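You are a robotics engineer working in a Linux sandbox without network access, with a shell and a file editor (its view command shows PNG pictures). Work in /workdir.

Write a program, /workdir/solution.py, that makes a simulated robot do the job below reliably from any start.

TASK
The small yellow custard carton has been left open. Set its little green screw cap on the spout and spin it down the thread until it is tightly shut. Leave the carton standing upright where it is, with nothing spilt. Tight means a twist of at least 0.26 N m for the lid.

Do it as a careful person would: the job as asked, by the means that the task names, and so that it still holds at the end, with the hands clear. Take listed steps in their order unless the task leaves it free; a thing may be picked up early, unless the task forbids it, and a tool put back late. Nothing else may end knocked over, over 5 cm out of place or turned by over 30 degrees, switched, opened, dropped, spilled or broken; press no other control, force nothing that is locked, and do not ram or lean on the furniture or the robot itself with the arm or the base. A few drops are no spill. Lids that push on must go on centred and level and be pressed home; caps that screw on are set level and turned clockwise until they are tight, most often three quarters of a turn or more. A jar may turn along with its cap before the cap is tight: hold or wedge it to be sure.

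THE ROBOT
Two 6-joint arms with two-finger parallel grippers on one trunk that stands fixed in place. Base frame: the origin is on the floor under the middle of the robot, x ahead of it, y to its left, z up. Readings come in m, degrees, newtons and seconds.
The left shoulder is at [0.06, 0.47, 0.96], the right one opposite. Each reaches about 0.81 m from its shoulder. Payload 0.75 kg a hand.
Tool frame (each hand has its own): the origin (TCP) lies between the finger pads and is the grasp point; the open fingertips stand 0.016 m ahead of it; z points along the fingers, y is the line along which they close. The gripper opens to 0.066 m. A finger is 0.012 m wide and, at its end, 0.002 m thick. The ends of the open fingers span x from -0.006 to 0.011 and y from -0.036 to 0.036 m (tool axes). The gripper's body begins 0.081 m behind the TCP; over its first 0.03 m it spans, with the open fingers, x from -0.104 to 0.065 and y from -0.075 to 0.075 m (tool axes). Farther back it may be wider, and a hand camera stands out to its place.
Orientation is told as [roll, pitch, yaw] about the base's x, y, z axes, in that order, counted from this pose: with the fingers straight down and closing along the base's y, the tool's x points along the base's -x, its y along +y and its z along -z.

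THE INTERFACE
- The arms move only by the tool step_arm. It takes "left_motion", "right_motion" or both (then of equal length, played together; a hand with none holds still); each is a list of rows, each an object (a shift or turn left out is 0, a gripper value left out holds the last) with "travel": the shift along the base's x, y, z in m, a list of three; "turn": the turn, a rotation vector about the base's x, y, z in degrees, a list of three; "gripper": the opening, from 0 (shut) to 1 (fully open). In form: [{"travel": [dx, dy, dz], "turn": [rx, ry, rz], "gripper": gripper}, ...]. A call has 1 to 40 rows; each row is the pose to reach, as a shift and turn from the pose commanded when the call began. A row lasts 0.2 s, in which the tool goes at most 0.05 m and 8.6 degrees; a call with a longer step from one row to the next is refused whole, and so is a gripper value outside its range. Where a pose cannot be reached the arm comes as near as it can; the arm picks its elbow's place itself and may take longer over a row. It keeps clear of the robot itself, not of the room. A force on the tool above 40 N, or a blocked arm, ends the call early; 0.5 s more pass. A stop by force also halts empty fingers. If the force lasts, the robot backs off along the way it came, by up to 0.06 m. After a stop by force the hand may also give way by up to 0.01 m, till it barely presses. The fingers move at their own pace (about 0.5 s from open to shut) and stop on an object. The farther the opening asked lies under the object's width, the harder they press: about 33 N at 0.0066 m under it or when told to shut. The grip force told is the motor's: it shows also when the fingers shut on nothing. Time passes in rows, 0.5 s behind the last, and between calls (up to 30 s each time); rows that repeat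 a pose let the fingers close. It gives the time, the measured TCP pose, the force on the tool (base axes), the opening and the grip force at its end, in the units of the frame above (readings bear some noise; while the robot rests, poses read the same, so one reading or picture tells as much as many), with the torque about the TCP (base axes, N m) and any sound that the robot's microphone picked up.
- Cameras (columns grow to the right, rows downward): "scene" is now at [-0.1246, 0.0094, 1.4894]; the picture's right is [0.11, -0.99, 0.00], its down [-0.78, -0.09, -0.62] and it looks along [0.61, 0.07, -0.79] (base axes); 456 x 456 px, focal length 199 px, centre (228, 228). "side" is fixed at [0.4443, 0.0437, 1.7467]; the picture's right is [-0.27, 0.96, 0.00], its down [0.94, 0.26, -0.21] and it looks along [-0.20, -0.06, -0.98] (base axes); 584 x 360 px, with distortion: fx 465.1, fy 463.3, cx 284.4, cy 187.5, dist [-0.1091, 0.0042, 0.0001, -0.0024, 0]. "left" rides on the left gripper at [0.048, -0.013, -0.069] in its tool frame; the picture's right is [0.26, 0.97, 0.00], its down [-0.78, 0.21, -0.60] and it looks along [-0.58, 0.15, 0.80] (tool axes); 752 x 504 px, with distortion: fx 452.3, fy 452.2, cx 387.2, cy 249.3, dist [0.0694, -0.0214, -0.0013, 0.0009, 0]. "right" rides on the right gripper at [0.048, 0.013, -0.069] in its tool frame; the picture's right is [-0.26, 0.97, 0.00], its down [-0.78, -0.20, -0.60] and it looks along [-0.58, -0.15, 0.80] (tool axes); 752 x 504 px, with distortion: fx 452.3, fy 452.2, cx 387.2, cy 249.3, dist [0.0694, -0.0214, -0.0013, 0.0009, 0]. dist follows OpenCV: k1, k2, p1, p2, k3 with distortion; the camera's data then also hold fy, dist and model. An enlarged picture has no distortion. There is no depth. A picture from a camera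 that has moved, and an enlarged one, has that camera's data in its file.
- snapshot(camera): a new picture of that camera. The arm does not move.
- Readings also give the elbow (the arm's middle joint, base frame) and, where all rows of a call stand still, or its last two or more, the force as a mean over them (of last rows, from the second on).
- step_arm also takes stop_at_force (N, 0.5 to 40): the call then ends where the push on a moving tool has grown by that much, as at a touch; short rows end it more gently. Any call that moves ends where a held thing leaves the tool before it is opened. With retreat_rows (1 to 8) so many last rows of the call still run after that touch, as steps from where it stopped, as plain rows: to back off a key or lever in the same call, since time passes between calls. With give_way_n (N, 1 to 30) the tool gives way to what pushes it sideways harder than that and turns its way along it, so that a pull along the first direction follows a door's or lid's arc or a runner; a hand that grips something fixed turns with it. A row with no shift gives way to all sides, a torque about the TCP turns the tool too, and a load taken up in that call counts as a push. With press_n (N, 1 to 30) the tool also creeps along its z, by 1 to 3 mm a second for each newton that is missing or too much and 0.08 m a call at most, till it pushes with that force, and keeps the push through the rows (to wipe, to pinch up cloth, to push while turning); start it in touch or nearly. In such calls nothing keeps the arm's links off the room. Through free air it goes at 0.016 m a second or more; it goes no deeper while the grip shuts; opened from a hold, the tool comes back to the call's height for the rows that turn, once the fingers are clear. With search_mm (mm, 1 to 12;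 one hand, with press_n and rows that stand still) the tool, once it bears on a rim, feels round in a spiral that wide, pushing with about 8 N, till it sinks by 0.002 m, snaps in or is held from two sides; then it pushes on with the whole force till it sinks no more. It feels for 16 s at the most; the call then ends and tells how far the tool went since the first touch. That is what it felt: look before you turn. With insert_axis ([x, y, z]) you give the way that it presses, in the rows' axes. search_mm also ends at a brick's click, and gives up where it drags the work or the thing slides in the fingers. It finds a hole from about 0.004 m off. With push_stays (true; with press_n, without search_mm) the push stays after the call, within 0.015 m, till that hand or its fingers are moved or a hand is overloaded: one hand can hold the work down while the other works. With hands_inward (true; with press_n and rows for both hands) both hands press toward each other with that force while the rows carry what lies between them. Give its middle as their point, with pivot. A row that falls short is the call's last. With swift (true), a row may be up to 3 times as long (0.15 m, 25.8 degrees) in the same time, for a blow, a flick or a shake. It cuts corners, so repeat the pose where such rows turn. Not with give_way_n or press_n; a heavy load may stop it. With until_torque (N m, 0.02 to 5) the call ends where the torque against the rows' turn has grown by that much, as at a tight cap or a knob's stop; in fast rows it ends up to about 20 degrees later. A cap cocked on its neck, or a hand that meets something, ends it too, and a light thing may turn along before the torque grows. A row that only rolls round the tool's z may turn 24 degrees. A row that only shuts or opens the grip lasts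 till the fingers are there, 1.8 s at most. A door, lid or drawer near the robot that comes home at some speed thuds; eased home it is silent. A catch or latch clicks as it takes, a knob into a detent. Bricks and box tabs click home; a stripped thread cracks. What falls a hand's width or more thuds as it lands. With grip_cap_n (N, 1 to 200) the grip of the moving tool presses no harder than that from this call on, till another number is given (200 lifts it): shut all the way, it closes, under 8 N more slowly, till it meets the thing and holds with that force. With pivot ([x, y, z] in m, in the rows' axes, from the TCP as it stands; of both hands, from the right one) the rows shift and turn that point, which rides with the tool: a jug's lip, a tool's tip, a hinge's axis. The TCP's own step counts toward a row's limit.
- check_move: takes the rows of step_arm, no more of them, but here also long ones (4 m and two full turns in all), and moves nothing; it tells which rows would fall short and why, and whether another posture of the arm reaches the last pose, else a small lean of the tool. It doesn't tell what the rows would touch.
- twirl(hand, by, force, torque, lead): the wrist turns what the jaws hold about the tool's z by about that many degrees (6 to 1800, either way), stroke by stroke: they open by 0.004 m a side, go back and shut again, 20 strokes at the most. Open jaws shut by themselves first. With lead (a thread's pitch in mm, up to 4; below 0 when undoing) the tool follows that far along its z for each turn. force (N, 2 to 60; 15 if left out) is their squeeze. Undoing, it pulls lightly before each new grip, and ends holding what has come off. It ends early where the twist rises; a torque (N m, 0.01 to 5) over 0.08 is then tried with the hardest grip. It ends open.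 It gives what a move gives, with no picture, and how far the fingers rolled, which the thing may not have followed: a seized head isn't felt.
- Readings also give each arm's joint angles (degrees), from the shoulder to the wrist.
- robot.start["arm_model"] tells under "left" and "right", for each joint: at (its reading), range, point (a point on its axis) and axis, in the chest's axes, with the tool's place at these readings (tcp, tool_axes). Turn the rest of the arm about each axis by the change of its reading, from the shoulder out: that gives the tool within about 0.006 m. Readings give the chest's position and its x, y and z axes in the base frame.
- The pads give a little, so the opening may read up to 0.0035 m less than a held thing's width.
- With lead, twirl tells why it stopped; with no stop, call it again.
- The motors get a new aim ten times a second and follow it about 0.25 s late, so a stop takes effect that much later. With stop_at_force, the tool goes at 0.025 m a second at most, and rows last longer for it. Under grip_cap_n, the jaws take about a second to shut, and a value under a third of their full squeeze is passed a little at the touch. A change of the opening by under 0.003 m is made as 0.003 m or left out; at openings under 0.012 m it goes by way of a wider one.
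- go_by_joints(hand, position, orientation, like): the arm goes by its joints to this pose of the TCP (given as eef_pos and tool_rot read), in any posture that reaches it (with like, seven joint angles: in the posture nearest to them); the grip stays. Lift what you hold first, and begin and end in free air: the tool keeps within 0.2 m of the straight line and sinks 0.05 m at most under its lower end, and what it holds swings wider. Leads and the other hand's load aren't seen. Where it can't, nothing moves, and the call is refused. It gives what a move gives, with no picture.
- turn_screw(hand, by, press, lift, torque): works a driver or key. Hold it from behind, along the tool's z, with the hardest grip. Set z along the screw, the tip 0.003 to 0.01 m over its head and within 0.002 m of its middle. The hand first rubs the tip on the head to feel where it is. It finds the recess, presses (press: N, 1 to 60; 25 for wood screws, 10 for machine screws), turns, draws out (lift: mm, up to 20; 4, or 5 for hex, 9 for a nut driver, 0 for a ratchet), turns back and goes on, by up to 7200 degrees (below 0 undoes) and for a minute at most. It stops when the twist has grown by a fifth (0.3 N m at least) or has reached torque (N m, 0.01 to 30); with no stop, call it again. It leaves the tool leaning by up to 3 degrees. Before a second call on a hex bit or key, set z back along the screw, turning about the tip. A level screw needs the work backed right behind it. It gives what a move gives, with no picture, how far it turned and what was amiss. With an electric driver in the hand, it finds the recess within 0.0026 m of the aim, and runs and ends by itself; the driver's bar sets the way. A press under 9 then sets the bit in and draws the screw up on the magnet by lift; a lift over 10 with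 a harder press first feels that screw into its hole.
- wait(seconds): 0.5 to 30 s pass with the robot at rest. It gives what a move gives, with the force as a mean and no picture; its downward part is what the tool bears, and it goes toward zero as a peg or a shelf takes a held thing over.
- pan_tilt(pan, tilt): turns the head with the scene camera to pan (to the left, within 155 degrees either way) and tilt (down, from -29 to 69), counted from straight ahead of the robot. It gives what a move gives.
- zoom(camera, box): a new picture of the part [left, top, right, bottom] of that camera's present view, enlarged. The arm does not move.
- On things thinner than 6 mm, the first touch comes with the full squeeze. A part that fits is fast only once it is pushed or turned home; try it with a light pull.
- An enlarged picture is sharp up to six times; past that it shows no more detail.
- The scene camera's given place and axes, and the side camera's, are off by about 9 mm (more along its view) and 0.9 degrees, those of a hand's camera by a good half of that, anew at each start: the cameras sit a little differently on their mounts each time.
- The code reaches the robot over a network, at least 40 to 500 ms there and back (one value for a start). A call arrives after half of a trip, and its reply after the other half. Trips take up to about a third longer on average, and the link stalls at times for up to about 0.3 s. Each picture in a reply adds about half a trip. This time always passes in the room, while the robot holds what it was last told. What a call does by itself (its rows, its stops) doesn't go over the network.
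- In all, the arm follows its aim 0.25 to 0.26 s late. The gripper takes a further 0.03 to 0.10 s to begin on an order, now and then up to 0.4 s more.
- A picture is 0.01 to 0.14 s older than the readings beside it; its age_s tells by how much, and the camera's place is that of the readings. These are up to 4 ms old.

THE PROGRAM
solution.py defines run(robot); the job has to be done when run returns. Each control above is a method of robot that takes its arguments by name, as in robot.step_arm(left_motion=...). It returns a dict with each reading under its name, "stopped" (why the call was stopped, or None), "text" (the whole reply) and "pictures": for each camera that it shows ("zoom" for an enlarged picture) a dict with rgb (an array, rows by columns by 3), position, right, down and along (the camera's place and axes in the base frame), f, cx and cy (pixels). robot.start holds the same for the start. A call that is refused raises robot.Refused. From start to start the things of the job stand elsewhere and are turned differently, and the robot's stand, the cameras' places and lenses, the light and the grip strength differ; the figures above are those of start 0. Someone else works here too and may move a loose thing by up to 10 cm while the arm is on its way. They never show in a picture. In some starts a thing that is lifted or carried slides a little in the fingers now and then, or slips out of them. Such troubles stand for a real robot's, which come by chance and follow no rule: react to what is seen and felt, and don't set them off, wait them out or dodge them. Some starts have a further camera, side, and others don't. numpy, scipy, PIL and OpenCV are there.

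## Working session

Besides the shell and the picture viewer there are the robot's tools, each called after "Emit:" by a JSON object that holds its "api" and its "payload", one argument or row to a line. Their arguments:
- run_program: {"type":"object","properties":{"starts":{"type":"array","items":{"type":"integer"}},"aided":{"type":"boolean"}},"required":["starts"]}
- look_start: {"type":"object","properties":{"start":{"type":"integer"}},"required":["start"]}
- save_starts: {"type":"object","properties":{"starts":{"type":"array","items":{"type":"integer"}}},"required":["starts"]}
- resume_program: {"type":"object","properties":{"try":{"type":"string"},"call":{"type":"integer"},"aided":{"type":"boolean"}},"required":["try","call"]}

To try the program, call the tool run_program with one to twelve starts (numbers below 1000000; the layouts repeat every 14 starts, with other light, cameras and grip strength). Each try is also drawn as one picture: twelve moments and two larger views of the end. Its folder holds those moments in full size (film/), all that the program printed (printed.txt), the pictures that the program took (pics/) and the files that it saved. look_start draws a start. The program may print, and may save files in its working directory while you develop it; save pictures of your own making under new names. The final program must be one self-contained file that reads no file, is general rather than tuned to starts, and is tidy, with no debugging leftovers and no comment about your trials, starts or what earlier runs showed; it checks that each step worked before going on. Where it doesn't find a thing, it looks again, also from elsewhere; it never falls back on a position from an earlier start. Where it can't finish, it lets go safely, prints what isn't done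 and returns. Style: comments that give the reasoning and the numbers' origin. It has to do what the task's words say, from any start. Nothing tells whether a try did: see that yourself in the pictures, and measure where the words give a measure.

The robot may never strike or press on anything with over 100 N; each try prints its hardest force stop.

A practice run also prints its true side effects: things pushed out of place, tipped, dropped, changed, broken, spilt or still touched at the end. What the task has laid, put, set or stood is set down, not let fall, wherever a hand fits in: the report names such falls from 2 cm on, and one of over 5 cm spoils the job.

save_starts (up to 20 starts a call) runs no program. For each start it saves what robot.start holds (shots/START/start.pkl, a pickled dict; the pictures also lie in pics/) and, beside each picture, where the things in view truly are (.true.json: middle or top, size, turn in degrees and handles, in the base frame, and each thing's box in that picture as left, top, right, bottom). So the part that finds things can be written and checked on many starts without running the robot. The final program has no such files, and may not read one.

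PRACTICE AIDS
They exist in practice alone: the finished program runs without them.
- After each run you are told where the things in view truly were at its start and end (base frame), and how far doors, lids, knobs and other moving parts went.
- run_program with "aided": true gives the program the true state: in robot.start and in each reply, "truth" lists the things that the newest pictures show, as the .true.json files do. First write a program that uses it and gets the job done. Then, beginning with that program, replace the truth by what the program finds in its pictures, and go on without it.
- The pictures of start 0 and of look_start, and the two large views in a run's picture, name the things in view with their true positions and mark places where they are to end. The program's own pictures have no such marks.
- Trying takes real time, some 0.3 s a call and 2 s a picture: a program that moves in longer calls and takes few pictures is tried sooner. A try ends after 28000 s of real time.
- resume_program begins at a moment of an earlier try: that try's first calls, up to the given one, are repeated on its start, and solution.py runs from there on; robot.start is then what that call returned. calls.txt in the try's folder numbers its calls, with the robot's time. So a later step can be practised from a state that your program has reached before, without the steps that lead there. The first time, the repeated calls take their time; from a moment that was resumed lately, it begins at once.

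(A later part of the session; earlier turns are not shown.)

```bash
cd /workdir && cat src/2_arm.py src/3_plan.py
```

```text
# ---------------------------------------------------------------- arms

JOINTS = [0, 1, 3, 4, 5, 6]  # the third of the seven readings belongs to a fixed joint
UPPER_ARM, FOREARM, WRIST = 0.306, 0.300, 0.200  # link lengths in the arm model
# The joints are springs with dry friction. From the readings of slow free moves: the degrees
# that a joint trails its aim per N m, and the N m that friction takes forward and backward.
GIVE = np.radians([0.25, 0.45, 0.25, 1.4, 0.7, 0.0])
FRICTION = np.array([[0.43, 1.8, 1.5, 0.09, 0.37, 0.0], [-0.43, -3.3, -2.0, -0.09, -0.37, 0.0]])
FULL_GAP = 0.066
CLOSE_UP = np.array([400, 268])  # pixels of a hand's picture that hold the cap and the carton's top


def line(start, end, step, turn_step):
    """Poses from start (left out) to end, at most step and turn_step apart."""
    shift, turned = end[0] - start[0], turn_vector(end[1] @ start[1].T)
    count = int(np.ceil(max(norm(shift) / step, norm(turned) / turn_step, 1)))
    return [(start[0] + shift * s, turn(turned * s) @ start[1])
            for s in np.arange(1, count + 1) / count]


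def box_about(pixel, size, whole):
    corner = np.clip(pixel - size / 2, 0, whole - size).astype(int)
    return [*corner.tolist(), *(corner + size).tolist()]


class Arm:
    """An arm with its camera. Its readings are some millimetres and degrees off, but camera
    and fingers are off alike, so what it sees from close by is where it has to go."""

    def __init__(self, robot, hand):
        self.robot, self.hand, self.side = robot, hand, 1 if hand == 'left' else -1
        model, chest = robot.start['arm_model'][hand], np.array(robot.start['chest position'])
        self.zero_angles = np.radians(model['at'])[JOINTS]
        self.zero_place = chest + model['tcp']
        self.zero_axes = Rotation.from_matrix(np.transpose(model['tool_axes'])).as_matrix()
        self.pivots = chest + np.array(model['point'])[JOINTS]
        self.hinges = [unit(model['axis'][joint]) for joint in JOINTS]
        self.shoulder = self.pivots[1]
        self.other = self.mount = None
        self.camera_error = np.zeros(3)
        self.sense(robot.start)
        self.aim = self.angles + self.efforts * GIVE

    @property
    def pose(self):
        return self.place, self.axes

    def forward(self, angles):
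        """The tool's place and axes at these joint angles, and its Jacobian."""
        R, shift, hinges, pivots = np.eye(3), np.zeros(3), [], []
        for hinge, pivot, angle in zip(self.hinges, self.pivots, angles - self.zero_angles):
            hinges.append(R @ hinge)
            pivots.append(R @ pivot + shift)
            joint = turn(hinge * np.degrees(angle))
            shift, R = shift + R @ (pivot - joint @ pivot), R @ joint
        place = R @ self.zero_place + shift
        jacobian = np.c_[np.cross(hinges, place - np.array(pivots)), hinges].T
        return place, R @ self.zero_axes, jacobian

    def inverse(self, place, axes, angles):
        for _ in range(50):
            at, R, jacobian = self.forward(angles)
            miss = np.r_[place - at, np.radians(turn_vector(axes @ R.T))]
            if np.abs(miss).max() < 1e-6:
                break
            step = np.linalg.solve(jacobian.T @ jacobian + 1e-6 * np.eye(6), jacobian.T @ miss)
            angles = angles + step * min(1, 0.3 / np.abs(step).max())
        return angles

    def sense(self, reply):
        def reading(name):
            return np.array(reply[f'{self.hand}_{name}'], float)

        self.place, self.gap = reading('eef_pos'), float(reading('finger_gap'))
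        self.axes = Rotation.from_euler('xyz', reading('tool_rot'), degrees=True).as_matrix() @ FINGERS_DOWN
        self.angles = self.inverse(*self.pose, np.radians(reading('joint angles'))[JOINTS])
        # The force told comes from the arm's three motors and the torque from the wrist's three.
        jacobian, force = self.forward(self.angles)[2], reading('wrist_force')
        load = np.r_[force, np.cross(-WRIST * self.axes[:, 2], force)]
        self.efforts = -np.r_[(jacobian.T @ load)[:3], (jacobian[3:].T @ reading('wrist_torque'))[3:]]

    def call(self, control, aim=None, **arguments):
        """Run a control that moves this arm, and keep track of the joint angles it aims at."""
        reply = control(**arguments)
        self.sense(reply)
        self.other.sense(reply)
        felt = self.angles + self.efforts * GIVE
        self.aim = felt if aim is None or reply['stopped'] else aim + 0.4 * (felt - aim)
        if reply['stopped']:
            raise Trouble(f"the {self.hand} arm was stopped: {reply['stopped']}")

    def step(self, rows, aim=None, **options):
        self.call(self.robot.step_arm, aim, **{f'{self.hand}_motion': rows}, **options)

    def follow(self, path, opening=None, push=None, rest=1, **options):
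        """Go through these poses, aiming each joint ahead by its friction and its share of push (N).

        Without a push, a joint that sticks keeps the effort that it has built up that way.
        """
        angles = goal = self.angles
        built_up, friction = self.aim - self.angles, np.zeros(6)
        aims = [self.forward(self.aim)[:2]]
        for pose in path:
            angles = self.inverse(*pose, angles)
            moves = np.abs(angles - goal) > np.radians(0.06)  # about 0.5 mm at the tool
            friction = np.where(moves, np.where(angles > goal, *FRICTION), friction)
            goal, lead = np.where(moves, angles, goal), friction * GIVE
            if push is None:
                lead = np.where(built_up * np.sign(lead) > np.abs(lead), built_up, lead) * (lead != 0)
            else:
                lead = lead + GIVE * (self.forward(angles)[2][:3].T @ push)
            aims += line(aims[-1], self.forward(goal + lead)[:2], 0.045, 8.0)
        grip = {} if opening is None else {'gripper': opening}
        rows = [{'travel': (place - aims[0][0]).tolist(),
                 'turn': turn_vector(axes @ aims[0][1].T).tolist(), **grip}
                for place, axes in aims[1:] + aims[-1:] * rest]
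        # Over a long way the model's small errors add up, and the felt aim is the better one.
        short = np.abs(goal - self.angles).max() < 0.1
        self.step(rows, goal + lead if short else None, **options)

    def move(self, place, axes, step=0.025, opening=None, push=None):
        path = line(self.pose, (place, axes), step, 5.0)
        for first in range(0, len(path), 28):
            self.follow(path[first:first + 28], opening, push)
        if norm(place - self.place) > 0.025 or norm(turn_vector(axes @ self.axes.T)) > 8:
            raise Trouble(f'the {self.hand} arm fell short of its goal')

    def settle(self, place, axes, tolerance, step=0.008):
        """Move, and go on correcting what friction leaves."""
        for _ in range(6):
            self.move(place, axes, step)
            if norm((place - self.place) * [1, 1, 0.75]) < tolerance:
                return

    def grip(self, opening, force=200):
        """Work the fingers where the hand is, taking all strain out of the arm."""
        self.follow([self.pose], opening, rest=5, grip_cap_n=force)

    def press(self, direction):
        """Creep along direction, by 2 cm at the most, until the hand bears on something lightly."""
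        self.step([{}] * 6, press_n=3, insert_axis=direction.tolist())

    def go_by_joints(self, place, axes):
        """Go to a pose for which the wrist may have to bend the other way, sparing the forearm
        a half turn."""
        angles = wrap(np.degrees(self.inverse(place, axes, self.angles)))
        if abs(angles[3]) > 90:
            angles = wrap(angles * [1, 1, 1, 1, -1, 1] + [0, 0, 0, 180, 0, 180])
        orientation = Rotation.from_matrix(axes @ FINGERS_DOWN).as_euler('xyz', degrees=True)
        self.call(self.robot.go_by_joints, hand=self.hand, position=place.tolist(),
                  orientation=orientation.tolist(), like=np.insert(angles, 2, 0).tolist())

    def snapshot(self):
        picture = self.robot.snapshot(camera=self.hand)['pictures'][self.hand]
        view = View(picture, -self.axes @ self.camera_error)
        view.hide_fingers(*self.pose, self.gap)
        return view

    def look(self, point):
        """An enlarged view about this point."""
        pixel = self.mount.project((point - self.place) @ self.axes)
        box = box_about(pixel, CLOSE_UP, self.mount.size)
        view = View(self.robot.zoom(camera=self.hand, box=box)['pictures']['zoom'],
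                    -self.axes @ self.camera_error)
        view.hide_fingers(*self.pose, self.gap)
        return view

    def calibrate(self):
        """Find how the camera really sits, from where it sees the open fingertips."""
        view = View(self.robot.snapshot(camera=self.hand)['pictures'][self.hand])
        outline = finger_outline(self.gap)
        rough = view.search(outline, *self.pose, 0.016, 0.016, 0.4)
        fingers = view.refine(outline, rough.place, rough.axes, slack=0.01)
        if fingers.quality < 0.75:
            return False
        self.camera_error = (fingers.place - self.place) @ self.axes
        view.eye, view.axes = (view.eye - self.place) @ self.axes, view.axes @ self.axes
        self.mount = view
        return True


# ---------------------------------------------------------------- planning

COUNTER = 0.89  # height of the counter's top
RIM_HEIGHT = COUNTER + CARTON_HEIGHT
TRAVEL_HEIGHT = RIM_HEIGHT + 0.055  # here a leaning hand and its cap pass 3 cm over the spout
# Boxes (middle, half sizes, axes) to keep out of: the shelf overhead, the row of things under it.
FURNITURE = [(np.array([0.75, 0.0, 1.32]), np.array([0.2, 1.0, 0.1]), np.eye(3)),
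             (np.array([0.82, 0.0, COUNTER]), np.array([0.2, 1.0, 0.085]), np.eye(3))]
# The hand as balls (x, y, z, radius): its rail, bracket, camera and wrist, and one finger.
HAND_BALLS = np.array([(0, y, -0.092, 0.026) for y in (-0.052, -0.026, 0, 0.026, 0.052)]
                      + [(-0.045, 0, -0.105, 0.024), (-0.078, 0, -0.11, 0.032), (0.055, 0, -0.078, 0.032),
                         (0, 0, -0.14, 0.04), (0, 0, -0.2, 0.04)])
FINGER_BALLS = np.array([(0.003, 0.002, 0.01, 0.007), (0.002, 0.005, -0.004, 0.011),
                         (0, 0.009, -0.025, 0.016), (0, 0.015, -0.055, 0.024)])
CAP_OPENING = 0.7  # leaves 1 cm on either side of the cap
STANDOFF = 0.05  # backed off this far, the camera sees a thing that is 2 cm from where it should be
# Room is the least margin that a pose leaves. AMPLE covers the head camera's error.
AMPLE, TIGHT_ROOM = 0.03, 0.012

Grasp = namedtuple('Grasp', 'room heading lean')
Stroke = namedtuple('Stroke', 'first last lean')


def standing(place, yaw=0.0):
    return Fit(1.0, np.asarray(place, float), upright(UP, yaw))


def cap_grasp(cap, heading, lean, rise=0.0):
    """The tool's pose astride the cap, the fingertips' lowest corner 2 mm over its rim.

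    The tips reach a little past its axis, which puts its wall in the middle of the pads.
    """
    axes = orient(heading, lean, cap.axis)
    tip = upright(cap.axis) @ (0.001 * level(heading) + (0.002 + 0.005 * np.sin(np.radians(lean)) + rise) * UP)
    return cap.place + tip - axes @ TIP, axes


def carton_grasp(carton, heading, back=0.0):
    """The tool's pose astride the carton's width, all but level, 3 cm under its top.

    That is as high as the fingers fit under the other hand, and the camera clears the counter.
    """
    axes = orient(heading, 88, carton.axis)
    return carton.place - 0.033 * carton.axis - axes @ [0, 0, 0.024 + back], axes


def backed_off(pose, distance=STANDOFF):
    return pose[0] - distance * pose[1][:, 2], pose[1]


def balls(pose, opening=CAP_OPENING):
    finger = FINGER_BALLS + [0, opening * FULL_GAP / 2, 0, 0]
    found = np.r_[HAND_BALLS, finger, finger * [1, -1, 1, 1]]
    return np.c_[pose[0] + found[:, :3] @ pose[1].T, found[:, 3]]


def room(arm, poses, carton=None, other_hand=None):
    """The least margin of these poses: to things, to the ends of reach, to a straight wrist."""
    boxes = list(FURNITURE)
    if carton:
        boxes.append((carton.place + CARTON_MIDDLE, CARTON_HALF + [0.002, 0.002, 0.011], carton.axes))
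    margins = []
    for place, axes in poses:
        out = place - WRIST * axes[:, 2] - arm.shoulder
        span = norm(out)
        cosine = (span ** 2 + FOREARM ** 2 - UPPER_ARM ** 2) / (2 * span * FOREARM)
        slope = np.arcsin(out[2] / span) - np.arccos(min(cosine, 1.0))
        bend = angle_between(np.cos(slope) * level(heading_of(out)) + np.sin(slope) * UP, axes[:, 2])
        # Within 2.5 cm of full stretch, or 8 degrees of a straight wrist, small moves get coarse.
        margins += [2 * (0.582 - span), span - 0.2, 0.002 * (bend - 6)]
        hand = balls((place, axes))
        for middle, half, box_axes in boxes:
            outside = np.maximum(np.abs((hand[:, :3] - middle) @ box_axes) - half, 0)
            margins.append((norm(outside, axis=1) - hand[:, 3]).min())
        if other_hand is not None:
            apart = norm(hand[:, None, :3] - other_hand[:, :3], axis=2)
            margins.append((apart - hand[:, 3:] - other_hand[:, 3]).min())
    return min(margins)


def headings(arm, place, step):
    """The headings from which an arm may come at a place, the straightest first."""
    return heading_of(place - arm.shoulder) + np.array(sorted(range(-90, 91, step), key=abs))


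def plan_grasp(arm, cap, lean, carton=None):
    """The straightest way to hold the cap at this place that leaves ample room, or else the most."""
    best = Grasp(-1.0, 0.0, lean)
    for heading in headings(arm, cap.place, 10):
        pose = cap_grasp(cap, heading, lean)
        near = backed_off(pose)
        above = np.r_[near[0][:2], max(near[0][2], TRAVEL_HEIGHT)], near[1]
        found = min(room(arm, [pose, near] + line(near, above, 0.04, 90), carton), AMPLE)
        if found > best.room:
            best = Grasp(found, heading, lean)
        if found == AMPLE:
            break
    return best


def plan_carry(arms, cap, goal, carton):
    """The arm and grasp that take the cap to the goal with the most room, and that room.

    The cap keeps its lean in the fingers. Under 30 degrees the camera sees too little of its
    wall; over 45 the camera would touch the counter.
    """
    def obstacle(thing):
        return carton if thing.place[2] < RIM_HEIGHT - 0.03 else None

    plans = []
    for arm in sorted(arms, key=lambda arm: norm(goal.place - arm.shoulder)):
        for lean in (35, 40, 30, 45):
            pick, put = (plan_grasp(arm, thing, lean, obstacle(thing)) for thing in (cap, goal))
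            plans.append((min(pick.room, put.room), arm, pick))
            if plans[-1][0] == AMPLE:
                return plans[-1]
    return max(plans, key=lambda plan: plan[0])


def plan_stroke(arm, cap, other_hand=None):
    """The longest clockwise arc about the capped spout, up to 70 degrees, at a low lean."""
    fan = np.sort(headings(arm, cap.place, 5))[::-1]
    best, best_score = None, 0.0
    for lean in (35, 45, 55, 65):
        rooms = [room(arm, [cap_grasp(cap, heading, lean, rise) for rise in (0, 0.015)], None, other_hand)
                 for heading in fan]
        for first in range(len(fan)):
            for last in range(first + 6, min(first + 15, len(fan))):
                least = min(*rooms[first:last + 1], AMPLE)
                skew = abs(fan[first] + fan[last] - fan[0] - fan[-1]) / 2
                score = fan[first] - fan[last] + 1500 * least - 0.7 * (lean - 35) - 0.05 * skew
                if least >= TIGHT_ROOM and score > best_score:
                    best, best_score = Stroke(fan[first], fan[last], lean), score
    return best


def plan_hold(holder, turner, carton):
    """The heading from which the holder can take the carton and leave room for strokes, or None.

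    The fingers span only the carton's width; they square it up if it is 10 degrees askew.
    """
    straight = heading_of(carton.place - holder.shoulder)
    along = wrap(carton.yaw - straight, 180)
    for askew in (0, 5, 10):
        heading = straight + along - np.sign(along) * askew
        poses = [carton_grasp(carton, heading, back) for back in (0, 0.06, 0.12)]
        if room(holder, poses) >= TIGHT_ROOM:
            stroke = plan_stroke(turner, carton, balls(poses[0], 1.0))
            if stroke and stroke.first - stroke.last >= 45:
                return heading
    return None
```

```bash
cd /workdir && cat src/4_job.py
```

```text
# ---------------------------------------------------------------- the job

SURE = 0.55  # true fits of cap and spout reach 0.7 and more, false ones stay under 0.4
SURE_SPOUT, SURE_CAPPED = 0.45, 0.3
TIGHT = 0.26
HOVER = 0.012  # this far over their grasp, the fingertips clear the cap


def in_work_area(place):
    return 0.25 < place[0] < 0.72 and abs(place[1]) < 0.5


def across(vector, axis):
    return vector - axis * (vector @ axis)


class Job:
    def __init__(self, robot):
        self.robot = robot
        left, right = self.arms = [Arm(robot, 'left'), Arm(robot, 'right')]
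        left.other, right.other = right, left
        self.carton = self.cap = None  # as the last survey found them
        self.carrier = self.held = self.lean = None  # the arm with the loose cap, and how it has it
        self.turner = self.holder = None
        self.capped = self.depth = self.yaw = None  # as the turning hand last saw them
        self.seen_from = np.inf  # and from which heading
        self.home = None  # the carton before any stroke, as that hand saw it

    # ------------------------------------------------------------ getting about

    def travel(self, arm, pose, opening=None):
        """Go to a pose by way of the free air over the carton."""
        self.rise(arm)
        arm.move(np.r_[pose[0][:2], max(pose[0][2], TRAVEL_HEIGHT)], pose[1], opening=opening)
        if pose[0][2] < TRAVEL_HEIGHT:
            self.check_carton_stayed()
            arm.move(*pose)

    def rise(self, arm):
        if arm.place[2] < TRAVEL_HEIGHT - 0.015:
            arm.move(*backed_off(arm.pose), step=0.012)
        if arm.place[2] < TRAVEL_HEIGHT - 0.015:
            arm.move(np.r_[arm.place[:2], TRAVEL_HEIGHT], arm.axes)

    def park(self, arm, heading=-20):
        """Wait at the side, out of the head camera's way."""
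        pose = np.array([0.3, 0.42 * arm.side, 1.12]), orient(heading * arm.side, 25)
        if arm is self.holder:
            arm.grip(1.0)
            arm.move(*backed_off(arm.pose, 0.06), step=0.012)
            arm.move(arm.place - 0.08 * arm.axes[:, 2] + 0.08 * UP, arm.axes)
            arm.go_by_joints(*pose)
            self.holder = None
        elif norm(pose[0] - arm.place) > 0.02 or norm(turn_vector(pose[1] @ arm.axes.T)) > 5:
            if arm is not self.carrier and arm.gap < 0.04:
                arm.grip(CAP_OPENING)
            self.rise(arm)
            arm.move(*pose, step=0.03)

    def clear_away(self):
        for arm in sorted(self.arms, key=lambda arm: arm is self.holder):
            self.park(arm)

    def get_ready(self):
        self.clear_away()
        for arm in self.arms:
            for heading in (-20, -45, 5, -65):  # the fingers need a light background
                self.park(arm, heading)
                if arm.calibrate():
                    break
            else:
                raise Trouble(f'the {arm.hand} camera does not show its fingers')

    # ------------------------------------------------------------ finding things

    def overview(self, camera):
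        return View(self.robot.snapshot(camera=camera)['pictures'][camera])

    def overviews(self):
        """Cameras to search with, each time from another point of view."""
        yield 'scene'
        if 'side' in self.robot.start['pictures']:
            yield 'side'
        self.robot.pan_tilt(pan=0, tilt=45)
        yield 'scene'
        for arm in self.arms:  # from the sides, the hands see behind the carton
            for heading in (-55, -80):
                arm.move(np.array([0.42, 0.3 * arm.side, 1.11]), orient(heading * arm.side, 15))
                yield arm.hand
            self.park(arm)

    def enlarged(self, camera, view, place):
        size = np.minimum(np.full(2, int(280 * view.pixels_per_mm(place))), view.size)
        box = box_about(view.project(place), size, view.size)
        return View(self.robot.zoom(camera=camera, box=box)['pictures']['zoom'])

    def find_carton(self, camera, view):
        tried = []
        for pixel, _ in view.patches(YELLOW):
            middle = view.at_height(pixel, RIM_HEIGHT - 0.04)
            if in_work_area(middle) and len(tried) < 3 and all(norm(middle - t) > 0.06 for t in tried):
                tried.append(middle)
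                close = self.enlarged(camera, view, middle)
                fit = close.locate_carton(middle + 0.04 * UP, range(0, 180, 12), 0.06)
                if fit.quality > 0.45:  # at this range, height tells the distance better than size
                    return standing(close.at_height(close.project(fit.place), RIM_HEIGHT), fit.yaw)
        return None

    def find_cap(self, camera, view):
        for pixel, area in view.patches(GREEN):
            height = RIM_HEIGHT - DOWN  # it may have come to lie on the carton
            if norm((view.at_height(pixel, height) - self.carton.place)[:2]) > 0.04:
                height = COUNTER
            place = view.at_height(pixel, height + CAP_HEIGHT / 2)
            if in_work_area(place) and area < (50 * view.pixels_per_mm(place)) ** 2:
                return standing(place - CAP_HEIGHT / 2 * UP)
        return None

    def survey(self, with_cap):
        self.clear_away()
        self.carton = self.cap = None
        for camera in self.overviews():
            view = self.overview(camera)
            self.carton = self.carton or self.find_carton(camera, view)
            if self.carton and with_cap:
                self.cap = self.find_cap(camera, view)
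            if self.carton and (self.cap or not with_cap):
                return
        raise Trouble('the cap is not in sight' if self.carton else 'the carton is not in sight')

    def check_carton_stayed(self):
        """The arm may hide the carton, but whatever shows of it must be in the old place."""
        view = self.overview('scene')
        for pixel, _ in view.patches(YELLOW)[:1]:
            shifts = [norm((view.at_height(pixel, height) - self.carton.place)[:2])
                      for height in np.linspace(COUNTER, RIM_HEIGHT, 8)]
            if 0.04 < min(shifts) < 0.2:
                raise Trouble('the carton has been moved')

    # ------------------------------------------------------------ setting the cap on

    def see_cap(self, arm, guess, reach):
        cap = arm.look(guess.place).locate(cap_outline, guess.place, guess.axis, reach)
        if cap.quality < SURE:
            raise Trouble('the cap is not where it was')
        return cap

    def see_held(self, view):
        """The cap in the fingers, where it may have slid."""
        arm = self.carrier
        if abs(arm.gap - 2 * CAP_RADIUS) > 0.004:
            self.carrier = None
            raise Trouble('the cap is not in the fingers')
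        cap = view.locate(cap_outline, *self.carried()[1:], 0.008)
        if cap.quality < SURE:
            raise Trouble('the cap does not show clearly in the fingers')
        self.held = (cap.place - arm.place) @ arm.axes, cap.axis @ arm.axes
        return cap

    def carried(self):
        place, axes = self.carrier.pose
        return 1.0, place + axes @ self.held[0], axes @ self.held[1]

    def pick(self, arm, grasp):
        def pose(rise=0.0):
            return cap_grasp(cap, grasp.heading, grasp.lean, rise)

        cap = self.cap
        self.travel(arm, backed_off(pose()), CAP_OPENING)
        cap = self.see_cap(arm, cap, 0.035)
        arm.settle(*pose(HOVER), 0.003, step=0.012)
        cap = self.see_cap(arm, cap, 0.012)
        for _ in range(3):
            arm.settle(*pose(), 0.001)
            cap = self.see_cap(arm, cap, 0.008)
            if norm(pose()[0] - arm.place) < 0.0018:
                break
        else:
            raise Trouble('the fingers do not get round the cap')
        arm.grip(0.0)
        self.carrier, self.lean = arm, grasp.lean
        self.held = (cap.place - arm.place) @ arm.axes, cap.axis @ arm.axes
        arm.move(arm.place + 0.015 * UP, arm.axes, step=0.008)
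        self.see_held(arm.look(cap.place + 0.015 * UP))

    def carrying_pose(self, goal, rise, heading=None):
        """The tool's pose that has the held cap square over goal."""
        axes = self.carrier.axes if heading is None else orient(heading, self.lean)
        axes = swing(axes @ self.held[1], goal.axis) @ axes
        return goal.place + rise * goal.axis - axes @ self.held[0], axes

    def set_down(self, spot):
        arm = self.carrier
        heading = plan_grasp(arm, spot, self.lean, self.carton).heading
        self.travel(arm, backed_off(self.carrying_pose(spot, 0.0, heading)))
        arm.settle(*self.carrying_pose(spot, 0.014), 0.003, step=0.012)
        for _ in range(2):
            arm.press(-UP)
        arm.grip(CAP_OPENING)
        self.carrier = None

    def free_spots(self):
        """Places on the counter before and beside the carton."""
        spots = [np.r_[self.carton.place[:2], COUNTER] + distance * level(heading)
                 for distance in (0.14, 0.18) for heading in (180, 210, 150, 240, 120, 270)]
        return [standing(spot) for spot in spots if spot[0] > 0.345 and abs(spot[1]) < 0.25]

    def fetch_cap(self):
        self.survey(with_cap=True)
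        margin, arm, grasp = plan_carry(self.arms, self.cap, self.carton, self.carton)
        if margin < 0.02:
            # The arm that reaches the spout finds the carton in its way: bring the cap round first.
            plans = [(plan_carry(self.arms, self.cap, spot, self.carton),
                      plan_carry(self.arms, spot, self.carton, self.carton)[0], spot)
                     for spot in self.free_spots()]
            there, onward, spot = max(plans, key=lambda plan: min(plan[0][0], plan[1]))
            if min(there[0], onward) > margin + 0.005:
                self.pick(*there[1:])
                self.set_down(spot)
                self.survey(with_cap=True)
                margin, arm, grasp = plan_carry(self.arms, self.cap, self.carton, self.carton)
        if margin < 0.005:
            raise Trouble('no arm can take the cap to the spout')
        self.pick(arm, grasp)

    def see_spout(self, spout, reach):
        view = self.carrier.look((spout.place + self.carried()[1]) / 2)
        cap = self.see_held(view)
        view.hide_cap(cap.place, cap.axis)
        spout = view.locate(spout_outline, spout.place, spout.axis, reach)
        if spout.quality < SURE_SPOUT:
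            raise Trouble('the spout is not where it was')
        return spout

    def seat_cap(self):
        """The cap has under 1 mm of play on the spout, less than the arm's scatter. So it is
        aimed at the middle again and again, sliding lightly on the rim, till it sinks."""
        arm, spout = self.carrier, self.carton
        heading = plan_grasp(arm, spout, self.lean).heading
        self.travel(arm, backed_off(self.carrying_pose(spout, 0.0, heading)))
        spout = self.see_spout(spout, 0.035)
        arm.move(*self.carrying_pose(spout, 0.016), step=0.012)
        for _ in range(5):
            spout = self.see_spout(spout, 0.012)
            arm.settle(*self.carrying_pose(spout, 0.007), 0.0015)
            spout = self.see_spout(spout, 0.008)
            arm.settle(*self.carrying_pose(spout, 0.003), 0.001)
            seat = self.carrying_pose(spout, -SEATED)
            for _ in range(6):
                arm.move(*seat, step=0.002, push=-1.0 * spout.axis)
                if (arm.place - seat[0]) @ spout.axis < 0.001:
                    break
            _, place, axis = self.carried()
            cap, depth = arm.look(place).locate_capped(place, axis, 0.006)
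            if cap.quality > SURE_CAPPED and depth > SEATED - 0.001:
                arm.grip(CAP_OPENING)
                self.carrier = None
                self.turner, self.capped = arm, cap
                return heading
            arm.move(arm.place + 0.012 * spout.axis, arm.axes, step=0.004)
        raise Trouble('the cap does not go onto the spout')

    def put_cap_on(self):
        if self.carrier and abs(self.carrier.gap - 2 * CAP_RADIUS) < 0.004:
            self.survey(with_cap=False)
        else:
            self.carrier = None
            self.fetch_cap()
        heading = self.seat_cap()
        self.hover(heading, self.lean)
        if self.depth < SEATED - 0.0012:
            raise Trouble('the cap did not stay level on the spout')
        print(f'The cap sits {1e3 * self.depth:.1f} mm deep on the spout.')

    # ------------------------------------------------------------ screwing it down

    def see_capped(self, reach):
        for _ in range(2):
            view = self.turner.look(self.capped.place)
            cap, depth = view.locate_capped(self.capped.place, self.capped.axis, reach)
            if cap.quality > SURE_CAPPED:
                self.capped, self.depth = cap, depth
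                return view
            reach *= 1.5
        raise Trouble('the cap does not show on the spout')

    def hover(self, heading, lean):
        """Bring the open fingers over the cap from this side, and measure cap and carton."""
        arm = self.turner
        pose = cap_grasp(self.capped, heading, lean, HOVER)
        low = (pose[0] - arm.place) @ self.capped.axis
        if low > 0.005:
            arm.move(arm.place + low * self.capped.axis, arm.axes, step=0.006)
        arm.settle(*pose, 0.004)
        view = self.see_capped(0.012)
        cap = self.capped
        view.hide_cap(cap.place, cap.axis)
        yaw = view.carton_yaw(cap.place + self.depth * cap.axis, cap.axis)
        self.yaw = yaw if self.yaw is None else self.yaw + wrap(yaw - self.yaw, 180)
        self.seen_from = heading
        return cap

    def come_to_cap(self):
        """Bring the nearer arm over the capped spout."""
        arm = min(self.arms, key=lambda arm: norm(self.carton.place - arm.shoulder))
        if arm is not self.turner or norm(arm.place - self.capped.place) > 0.06:
            self.survey(with_cap=False)
            self.turner, self.capped = arm, self.carton
            lean = self.next_stroke().lean
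            heading = plan_grasp(arm, self.capped, lean).heading
            self.travel(arm, backed_off(cap_grasp(self.capped, heading, lean)), CAP_OPENING)
            self.see_capped(0.035)
            self.hover(heading, lean)
        self.home = self.home or self.carton_seen()

    def carton_seen(self):
        return standing(self.capped.place + self.depth * UP, self.yaw)

    def next_stroke(self):
        stroke = plan_stroke(self.turner, self.capped, self.holder and balls(self.holder.pose, 1.0))
        if not stroke:
            raise Trouble('there is no room to turn the cap')
        return stroke

    def turn_cap(self, first, last, lean, press):
        """One stroke from heading first to heading last. Tells the clockwise twist at its end.

        The arm's error changes with the heading, so the cap is measured from both ends of the arc.
        """
        arm = self.turner
        end = self.capped if abs(self.seen_from - last) < 8 else self.hover(last, lean)
        start = self.hover(first, lean)
        for _ in range(3):
            arm.settle(*cap_grasp(self.capped, first, lean, -0.0005), 0.0013)
            self.see_capped(0.006)
            if norm(cap_grasp(self.capped, first, lean, -0.0005)[0] - arm.place) < 0.0022:
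                break
        arm.grip(0.0)
        if abs(arm.gap - 2 * CAP_RADIUS) > 0.003:
            raise Trouble('the fingers missed the cap')
        frames = line((start.place, upright(start.axis)), (end.place, upright(end.axis, last - first)), 1, 4)
        place, axes = (arm.place - start.place) @ upright(start.axis), upright(start.axis).T @ arm.axes
        arm.follow([(p + R @ place, R @ axes) for p, R in frames], push=-press * start.axis, rest=2)
        twist = -arm.efforts[5] / np.cos(np.radians(lean))
        arm.follow([arm.pose], rest=0)  # or the hand would drop as the fingers open
        arm.grip(CAP_OPENING)
        self.capped = end
        self.hover(last, lean)
        return twist

    def hold_carton(self, heading):
        arm, carton = self.turner.other, self.carton_seen()
        first, last, lean = plan_stroke(self.turner, carton, balls(carton_grasp(carton, heading), 1.0))
        self.hover(last if self.turner.side > 0 else first, lean)
        arm.grip(1.0)
        place, axes = carton_grasp(carton, heading, 0.16)
        self.holder = arm
        arm.go_by_joints(place + 0.08 * UP, axes)
        # A level hand sags: it truly lies up to 4 cm and 8 degrees from its readings.
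        carton = carton._replace(place=carton.place + 0.015 * UP)
        for back, reach in ((0.11, 0.055), (0.05, 0.02), (0.0, 0.01)):
            arm.settle(*carton_grasp(carton, heading, back), 0.003, step=0.012)
            carton = arm.snapshot().locate_carton(carton.place, [carton.yaw], reach, carton.axis)
            if carton.quality < 0.5:
                raise Trouble('the carton does not show to the holding hand')
        arm.settle(*carton_grasp(carton, heading), 0.0013)
        arm.grip(0.0, force=20)
        if abs(arm.gap - 2 * CARTON_HALF[1]) > 0.008:
            raise Trouble('the fingers missed the carton')
        self.seen_from = np.inf  # the grip may have shifted it

    def tighten(self):
        self.come_to_cap()
        tight = 0
        for _ in range(14):
            if not self.holder:
                heading = plan_hold(self.turner.other, self.turner, self.carton_seen())
                if heading is not None:
                    self.hold_carton(heading)
            first, last, lean = self.next_stroke()
            if tight or not self.holder:
                first = min(first, last + (35 if tight else 55))
            twist = self.turn_cap(first, last, lean, 5)
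            print(f'The cap is {1e3 * self.depth:.1f} mm deep, the twist {twist:.2f} N m.')
            tight = tight + 1 if self.holder and twist > TIGHT and self.depth > DOWN - 0.0007 else 0
            if tight == 2:
                return
        raise Trouble('the cap does not get tight')

    def put_back(self):
        if self.holder:
            self.park(self.holder)
        self.come_to_cap()
        for _ in range(5):
            first, last, lean = self.next_stroke()
            self.hover(first, lean)
            askew = self.home.yaw - self.yaw
            if abs(askew) < 8:
                self.clear_away()
                return
            if askew > 0:
                self.turn_cap(max(last, first - askew), first, lean, 0)
            else:
                self.turn_cap(first, max(last, first + askew), lean, 0)
        raise Trouble('the carton does not turn back')


def run(robot):
    job = Job(robot)
    steps = ((job.get_ready, 'Nothing is done.'),
             (job.put_cap_on, 'The cap is not on the spout.'),
             (job.tighten, 'The cap is on, but not known to be tight.'),
             (job.put_back, 'The cap is tight, but the carton does not stand as it stood.'))
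    for step, undone in steps:
        for _ in range(2):
            try:
                step()
                break
            except (Trouble, robot.Refused) as trouble:
                print(f'Trying again: {trouble}.')
        else:
            job.clear_away()
            print(undone)
            return
    print('The carton is tightly shut.')
```

```bash
cd /workdir && cat src/9_dev.py build.sh exp.sh show.py replay.py lib.py t_plan.py; ls runs
```

```text
# ---- development wrapper
import sys, time, pickle as _pk
sys.path.insert(0, '/workdir')
import lib as _lib
np.set_printoptions(precision=1, suppress=True, linewidth=200)
_T = open('trace.txt', 'w')
_S = {'n': 0, 'truth': ''}
def _t(*a):
    print(_S['n'], *a, file=_T); _T.flush()
_print = print
def print(*a, **k):
    _print(*a, **k)
    if 'file' not in k: _print(_S['n'], '>>>', *a, file=_T); _T.flush()
class _Log(_lib.Logged):
    def _put(s, name, k, r):
        super()._put(name, k, r); _S['n'] += name != 'start'
        if r.get('truth') is not None:
            _S['truth'] = ' '.join('%s %s y%d t%d' % (x['name'][:3], np.round(np.array(x['centre']) * 1e3).astype(int), x['yaw'], x['tilt']) if x else '-' for x in (_lib.thing(r, 'lid'), _lib.thing(r, 'custard carton')))
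def _wrapfit(name):
    f = getattr(View, name)
    def g(self, *a, **k):
        _S['d'] = _S.get('d', 0) + 1
        r = f(self, *a, **k); _S['d'] -= 1
        if not _S['d']:
            if name == 'carton_yaw': _t('    yaw %.0f' % r)
            else:
                fit = r if isinstance(r, Fit) else r[0]
                _t('   ', getattr(a[0], '__name__', name)[:13], 'q%.2f' % fit.quality, fit.place * 1e3, fit.axis[:2] * 57.3, 'yaw %.0f' % fit.yaw if 'carton' in name else '', '' if fit is r else 'depth %.1f' % (r[1] * 1e3), _S['truth'])
        return r
    setattr(View, name, g)
for _n in ('locate', 'locate_carton', 'locate_capped', 'carton_yaw'): _wrapfit(_n)
def _wraparm(name):
    f = getattr(Arm, name)
    def g(self, *a, **k):
        _S['a'] = _S.get('a', 0) + 1
        try: return f(self, *a, **k)
        finally:
            _S['a'] -= 1
            if not _S['a']:
                _t(' ', self.hand[0].upper(), name, self.place * 1e3, _lib.headtilt(self.axes).round().astype(int), ('err %s' % ((self.place - a[0]) * 1e3)) if name in ('move', 'settle') else 'gap %.1f eff %s %.2f %s' % (self.gap * 1e3, self.efforts[:5], self.efforts[5], _S['truth']))
    setattr(Arm, name, g)
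for _n in ('move', 'settle', 'grip', 'press', 'go_by_joints', 'follow'): _wraparm(_n)
def _wrapjob(name):
    f = getattr(Job, name)
    def g(self, *a, **k):
        _t('==', name, *[np.round(x) if isinstance(x, (float, np.floating, int)) else getattr(x, 'hand', x) for x in a if not isinstance(x, Fit)]); return f(self, *a, **k)
    setattr(Job, name, g)
for _n in ('survey', 'pick', 'set_down', 'seat_cap', 'turn_cap', 'hold_carton', 'put_back'): _wrapjob(_n)
_run = run
def run(robot):
    _run(_Log(robot))

class _Stop(BaseException): pass
class _Hybrid:
    """replays the first n calls of a logged try, then goes live"""
    def __init__(s, live, tryname, n, stop=False):
        s._L = _lib.readlog('/workdir/runs/' + tryname); s._live, s._n, s._i, s._stop = live, n, 0, stop
        s.start, s.Refused = s._L[0][2], live.Refused
    def __getattr__(s, name):
        def f(**k):
            if s._i == s._n and s._stop: s._stop = False; raise _Stop
            s._i += 1
            if s._i > s._n: return getattr(s._live, name)(**k)
            n, kk, r = s._L[s._i]; assert n == name, (n, name, s._i); return r
        return f
def _job_at(robot, tryname, n):
    job = Job(_Log(_Hybrid(robot, tryname, n, True)))
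    try:
        for step in (job.get_ready, job.put_cap_on, job.tighten, job.put_back): step()
    except _Stop: pass
    return job
#!/bin/bash
cd /workdir
if [ "$1" = final ]; then cat src/[1-4]_*.py > solution.py; else cat src/[1-4]_*.py src/9_dev.py > solution.py; fi
python3 -m py_compile solution.py && wc -l solution.py
#!/bin/bash
# solution.py = library + experiment file
cd /workdir; cat src/[1-4]_*.py src/9_dev.py $1 > solution.py; python3 -m py_compile solution.py
import sys,cv2,sheet,numpy as np
from replay import *
def show(run,calls,out='v/a.png',cols=2,w=700,patch=None):
    g=load(run); F=Fake(run); V=g['View']; old=V.refine; ims={}
    def refine(self,outline,place,axes,*a,**k):
        f=old(self,outline,place,axes,*a,**k)
        if F.i in calls: ims.setdefault(F.i,[self,{}])[1][outline.__name__]=(outline,f)
        return f
    V.refine=refine; g['print']=lambda *a:None
    class Stop(BaseException): pass
    oi=V.__init__
    def init(self,*a,**k):
        if F.i>max(calls): raise Stop
        oi(self,*a,**k)
    V.__init__=init
    try: g['run'](F)
    except (Stop,IndexError): pass
    L=[]
    for i,(v,fits) in ims.items():
        im=np.clip(v.rgb[...,::-1],0,255).astype(np.uint8).copy(); im[v.hidden>0]=im[v.hidden>0]*0.8+np.array([0,0,30])
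        for outline,f in fits.values():
            found,px,nr=v.lay_out(outline,f.place,f.axes); e,met,shown=v.nearest_edges(px,nr,found[:,6],max(2,round(0.4*v.pixels_per_mm(f.place))))
            for u,m,s in zip(px,met,shown):
                if s: cv2.circle(im,tuple(np.round(u).astype(int).tolist()),2,(255,255,0) if m else (0,0,255),-1)
        cv2.putText(im,str(i),(5,25),0,0.8,(0,255,255),2); L.append(im)
    sheet.sheet(L,out,cols,w)
if __name__=='__main__': show(sys.argv[1],[int(a) for a in sys.argv[2:]])
import lib,sys,numpy as np
def load(run):
    src=open(run+'/solution.py').read().split('# ---- development wrapper')[0]
    g={}; exec(src,g); return g
class Fake:
    class Refused(Exception): pass
    def __init__(s,run):
        s.L=lib.readlog(run); s.start=s.L[0][2]; s.i=0
    def __getattr__(s,name):
        def f(**k):
            s.i+=1; n,kk,r=s.L[s.i]; assert n==name,(n,name,s.i); return r
        return f
import numpy as np, cv2, pickle, json, time
from scipy.spatial.transform import Rotation as Rot
R0=np.diag([-1.,1,-1])
SH={'left':np.array([0.06,0.47,0.96]),'right':np.array([0.06,-0.47,0.96])}
def pose(r,h):
    return np.array(r[h+'_eef_pos'],float), Rot.from_euler('xyz',r[h+'_tool_rot'],degrees=True).as_matrix()@R0
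def orient(head,tilt):
    return Rot.from_euler('yz',[-tilt,head],degrees=True).as_matrix()@R0
def headtilt(R):
    e=Rot.from_matrix(R@R0).as_euler('xyz',degrees=True); return np.round([e[2],-e[1],e[0]],1)
def rv(R): return Rot.from_matrix(R).as_rotvec(degrees=True)
class Bot:
    def __init__(s,robot):
        s.robot=robot; s.r=robot.start; s.log=[]
    def step(s,h,rows,**k):
        s.r=s.robot.step_arm(**{h+'_motion':rows},**k); return s.r
    def rel(s,h,d=(0,0,0),w=(0,0,0),grip=None,v=0.03,a=6,hold=1,**k):
        d=np.array(d,float);w=np.array(w,float)
        n=int(max(1,np.ceil(np.linalg.norm(d)/v),np.ceil(np.linalg.norm(w)/a)))
        rows=[]
        for i in list(range(1,n+1))+[n]*hold:
            row={'travel':(d*i/n).tolist(),'turn':(w*i/n).tolist()}
            if grip is not None: row['gripper']=grip
            rows.append(row)
        return s.step(h,rows,**k)
    def go(s,h,p,R,**k):
        p0,Rc=pose(s.r,h)
        return s.rel(h,np.array(p)-p0,rv(R@Rc.T),**k)
    def show(s,h,tag=''):
        r=s.r;p,R=pose(r,h)
        print(tag,'t',r['clock'],p,headtilt(R),'F',r[h+'_wrist_force'],'T',r[h+'_wrist_torque'],'gap',r[h+'_finger_gap'],r[h+'_gripper_force'],'stop',r['stopped'])
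def thing(r,name):
    t=r.get('truth')
    if t is None: return None
    if isinstance(t,dict): t=t['things']
    for x in t:
        if x['name']==name: return x
def save(name,pic,r=None):
    d={k:v for k,v in pic.items()}
    if r is not None: d['r']={k:v for k,v in r.items() if k not in('pictures',)}
    pickle.dump(d,open(name+'.pkl','wb'))
class Logged:
    """records every call and reply (without pictures)"""
    def __init__(s,robot):
        s._r=robot; s.start=robot.start; s.Refused=robot.Refused; s._f=open('log.pkl','wb'); s._n=0
        s._put('start',{},robot.start)
    def _put(s,name,k,r):
        d={a:b for a,b in r.items() if a!='pictures'}
        d['pictures']={c:{a:(cv2.imencode('.png',b)[1] if a=='rgb' else b) for a,b in p.items()} for c,p in r.get('pictures',{}).items()}
        pickle.dump((name,k,d),s._f); s._f.flush()
    def __getattr__(s,name):
        f=getattr(s._r,name)
        def g(**k):
            r=f(**k); s._put(name,k,r); return r
        return g
def readlog(d,pics=True):
    f=open(d+'/log.pkl','rb'); out=[]
    while True:
        try: e=pickle.load(f)
        except EOFError: return out
        if pics:
            for p in e[2]['pictures'].values(): p['rgb']=cv2.imdecode(p['rgb'],1)
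        out.append(e)
J6=[0,1,3,4,5,6]
class Kin:
    def __init__(s,start,h):
        m=start['arm_model'][h]; c=np.array(start['chest position'])
        s.at=np.radians(m['at'])[J6]; s.pt=np.array(m['point'])[J6]+c; s.ax=np.array(m['axis'],float)[J6]
        s.ax/=np.linalg.norm(s.ax,axis=1)[:,None]
        s.p=np.array(m['tcp'])+c; s.R=Rot.from_matrix(np.array(m['tool_axes']).T).as_matrix()
    def fk(s,q):
        R=np.eye(3);t=np.zeros(3);A=[];P=[]
        for a,p,d in zip(s.ax,s.pt,q-s.at):
            A.append(R@a);P.append(R@p+t)
            M=cv2.Rodrigues(a*d)[0]; t=t+R@(p-M@p); R=R@M
        p=R@s.p+t; A=np.array(A)
        return p,R@s.R,np.vstack([np.cross(A,p-np.array(P)).T,A.T])
    def ik(s,p,R,q):
        q=q.copy()
        for i in range(50):
            a,B,J=s.fk(q); e=np.r_[p-a,Rot.from_matrix(R@B.T).as_rotvec()]
            if np.abs(e).max()<1e-6: break
            dq=np.linalg.solve(J.T@J+1e-6*np.eye(6),J.T@e); q+=dq*min(1,0.3/np.abs(dq).max())
        return q
def joints(r,h): return np.radians(r[h+'_joint angles'])[J6]
def efforts(K,r,h,q):
    """motor torque beyond gravity, signed like the joint's motion"""
    p,R,J=K.fk(q); F=np.array(r[h+'_wrist_force']);T=np.array(r[h+'_wrist_torque'])
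    return -np.r_[(J[:3].T@F+J[3:].T@np.cross(-0.2*R[:,2],F))[:3],(J[3:].T@T)[3:]]
import pickle,time
exec(open('src/1_see.py').read()+open('src/2_arm.py').read()+open('src/3_plan.py').read())
class R: start=pickle.load(open('shots/0/start.pkl','rb'))
L,Rr=Arm(R,'left'),Arm(R,'right')
LAY=[(.43,.09,-17,.41,-.05),(.527,-.032,173,.46,-.05),(.439,.1,89,.41,-.05),(.453,.124,-63,.41,-.1),(.473,.087,-82,.41,-.05),(.437,.167,127,.41,-.1),(.485,.07,-48,.41,-.05),(.393,.188,-1,.41,0),(.426,.192,-173,.41,-.1),(.544,.113,-82,.41,.05),(.448,.122,57,.46,0),(.408,.185,-4,.41,0),(.405,.054,-16,.41,-.05),(.528,.161,40,.41,-.1)]
if __name__=='__main__':
  for i,(x,y,yaw,cx,cy) in enumerate(LAY):
    t=time.time(); k=standing([x,y,RIM_HEIGHT],yaw); c=standing([cx,cy,COUNTER])
    rm,arm,g=plan_carry([L,Rr],c,k,k); put=plan_grasp(arm,k,g.lean)
    T,H=sorted([L,Rr],key=lambda a:norm(k.place-a.shoulder)); s=plan_stroke(T,k); t1=time.time()-t
    hs=[plan_hold(H,T,standing(k.place,y)) for y in range(0,180,10)]
    h=plan_hold(H,T,k)
    print(i,'%.3f'%rm,arm.hand,'pick %.0f lean %d put %.0f'%(g.heading,g.lean,put.heading),'stroke %.0f %.0f %d'%s,''.join('.' if h is None else 'H' for h in hs),yaw%180,h and (round(h),np.round(plan_stroke(T,k,balls(carton_grasp(k,h),1)))),'%.1f %.1f'%(t1,time.time()-t))
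002_start0
003_start0
003_start4
004_start3
005_start3
006_start3
007_start3
008_start3
009_start7
010_start7
011_start7
012_start7
013_start7
014_start1
014_start10
014_start13
015_start2
016_start2
017_start2
018_start2
019_start2
020_start1
020_start10
020_start8
020_start9
```

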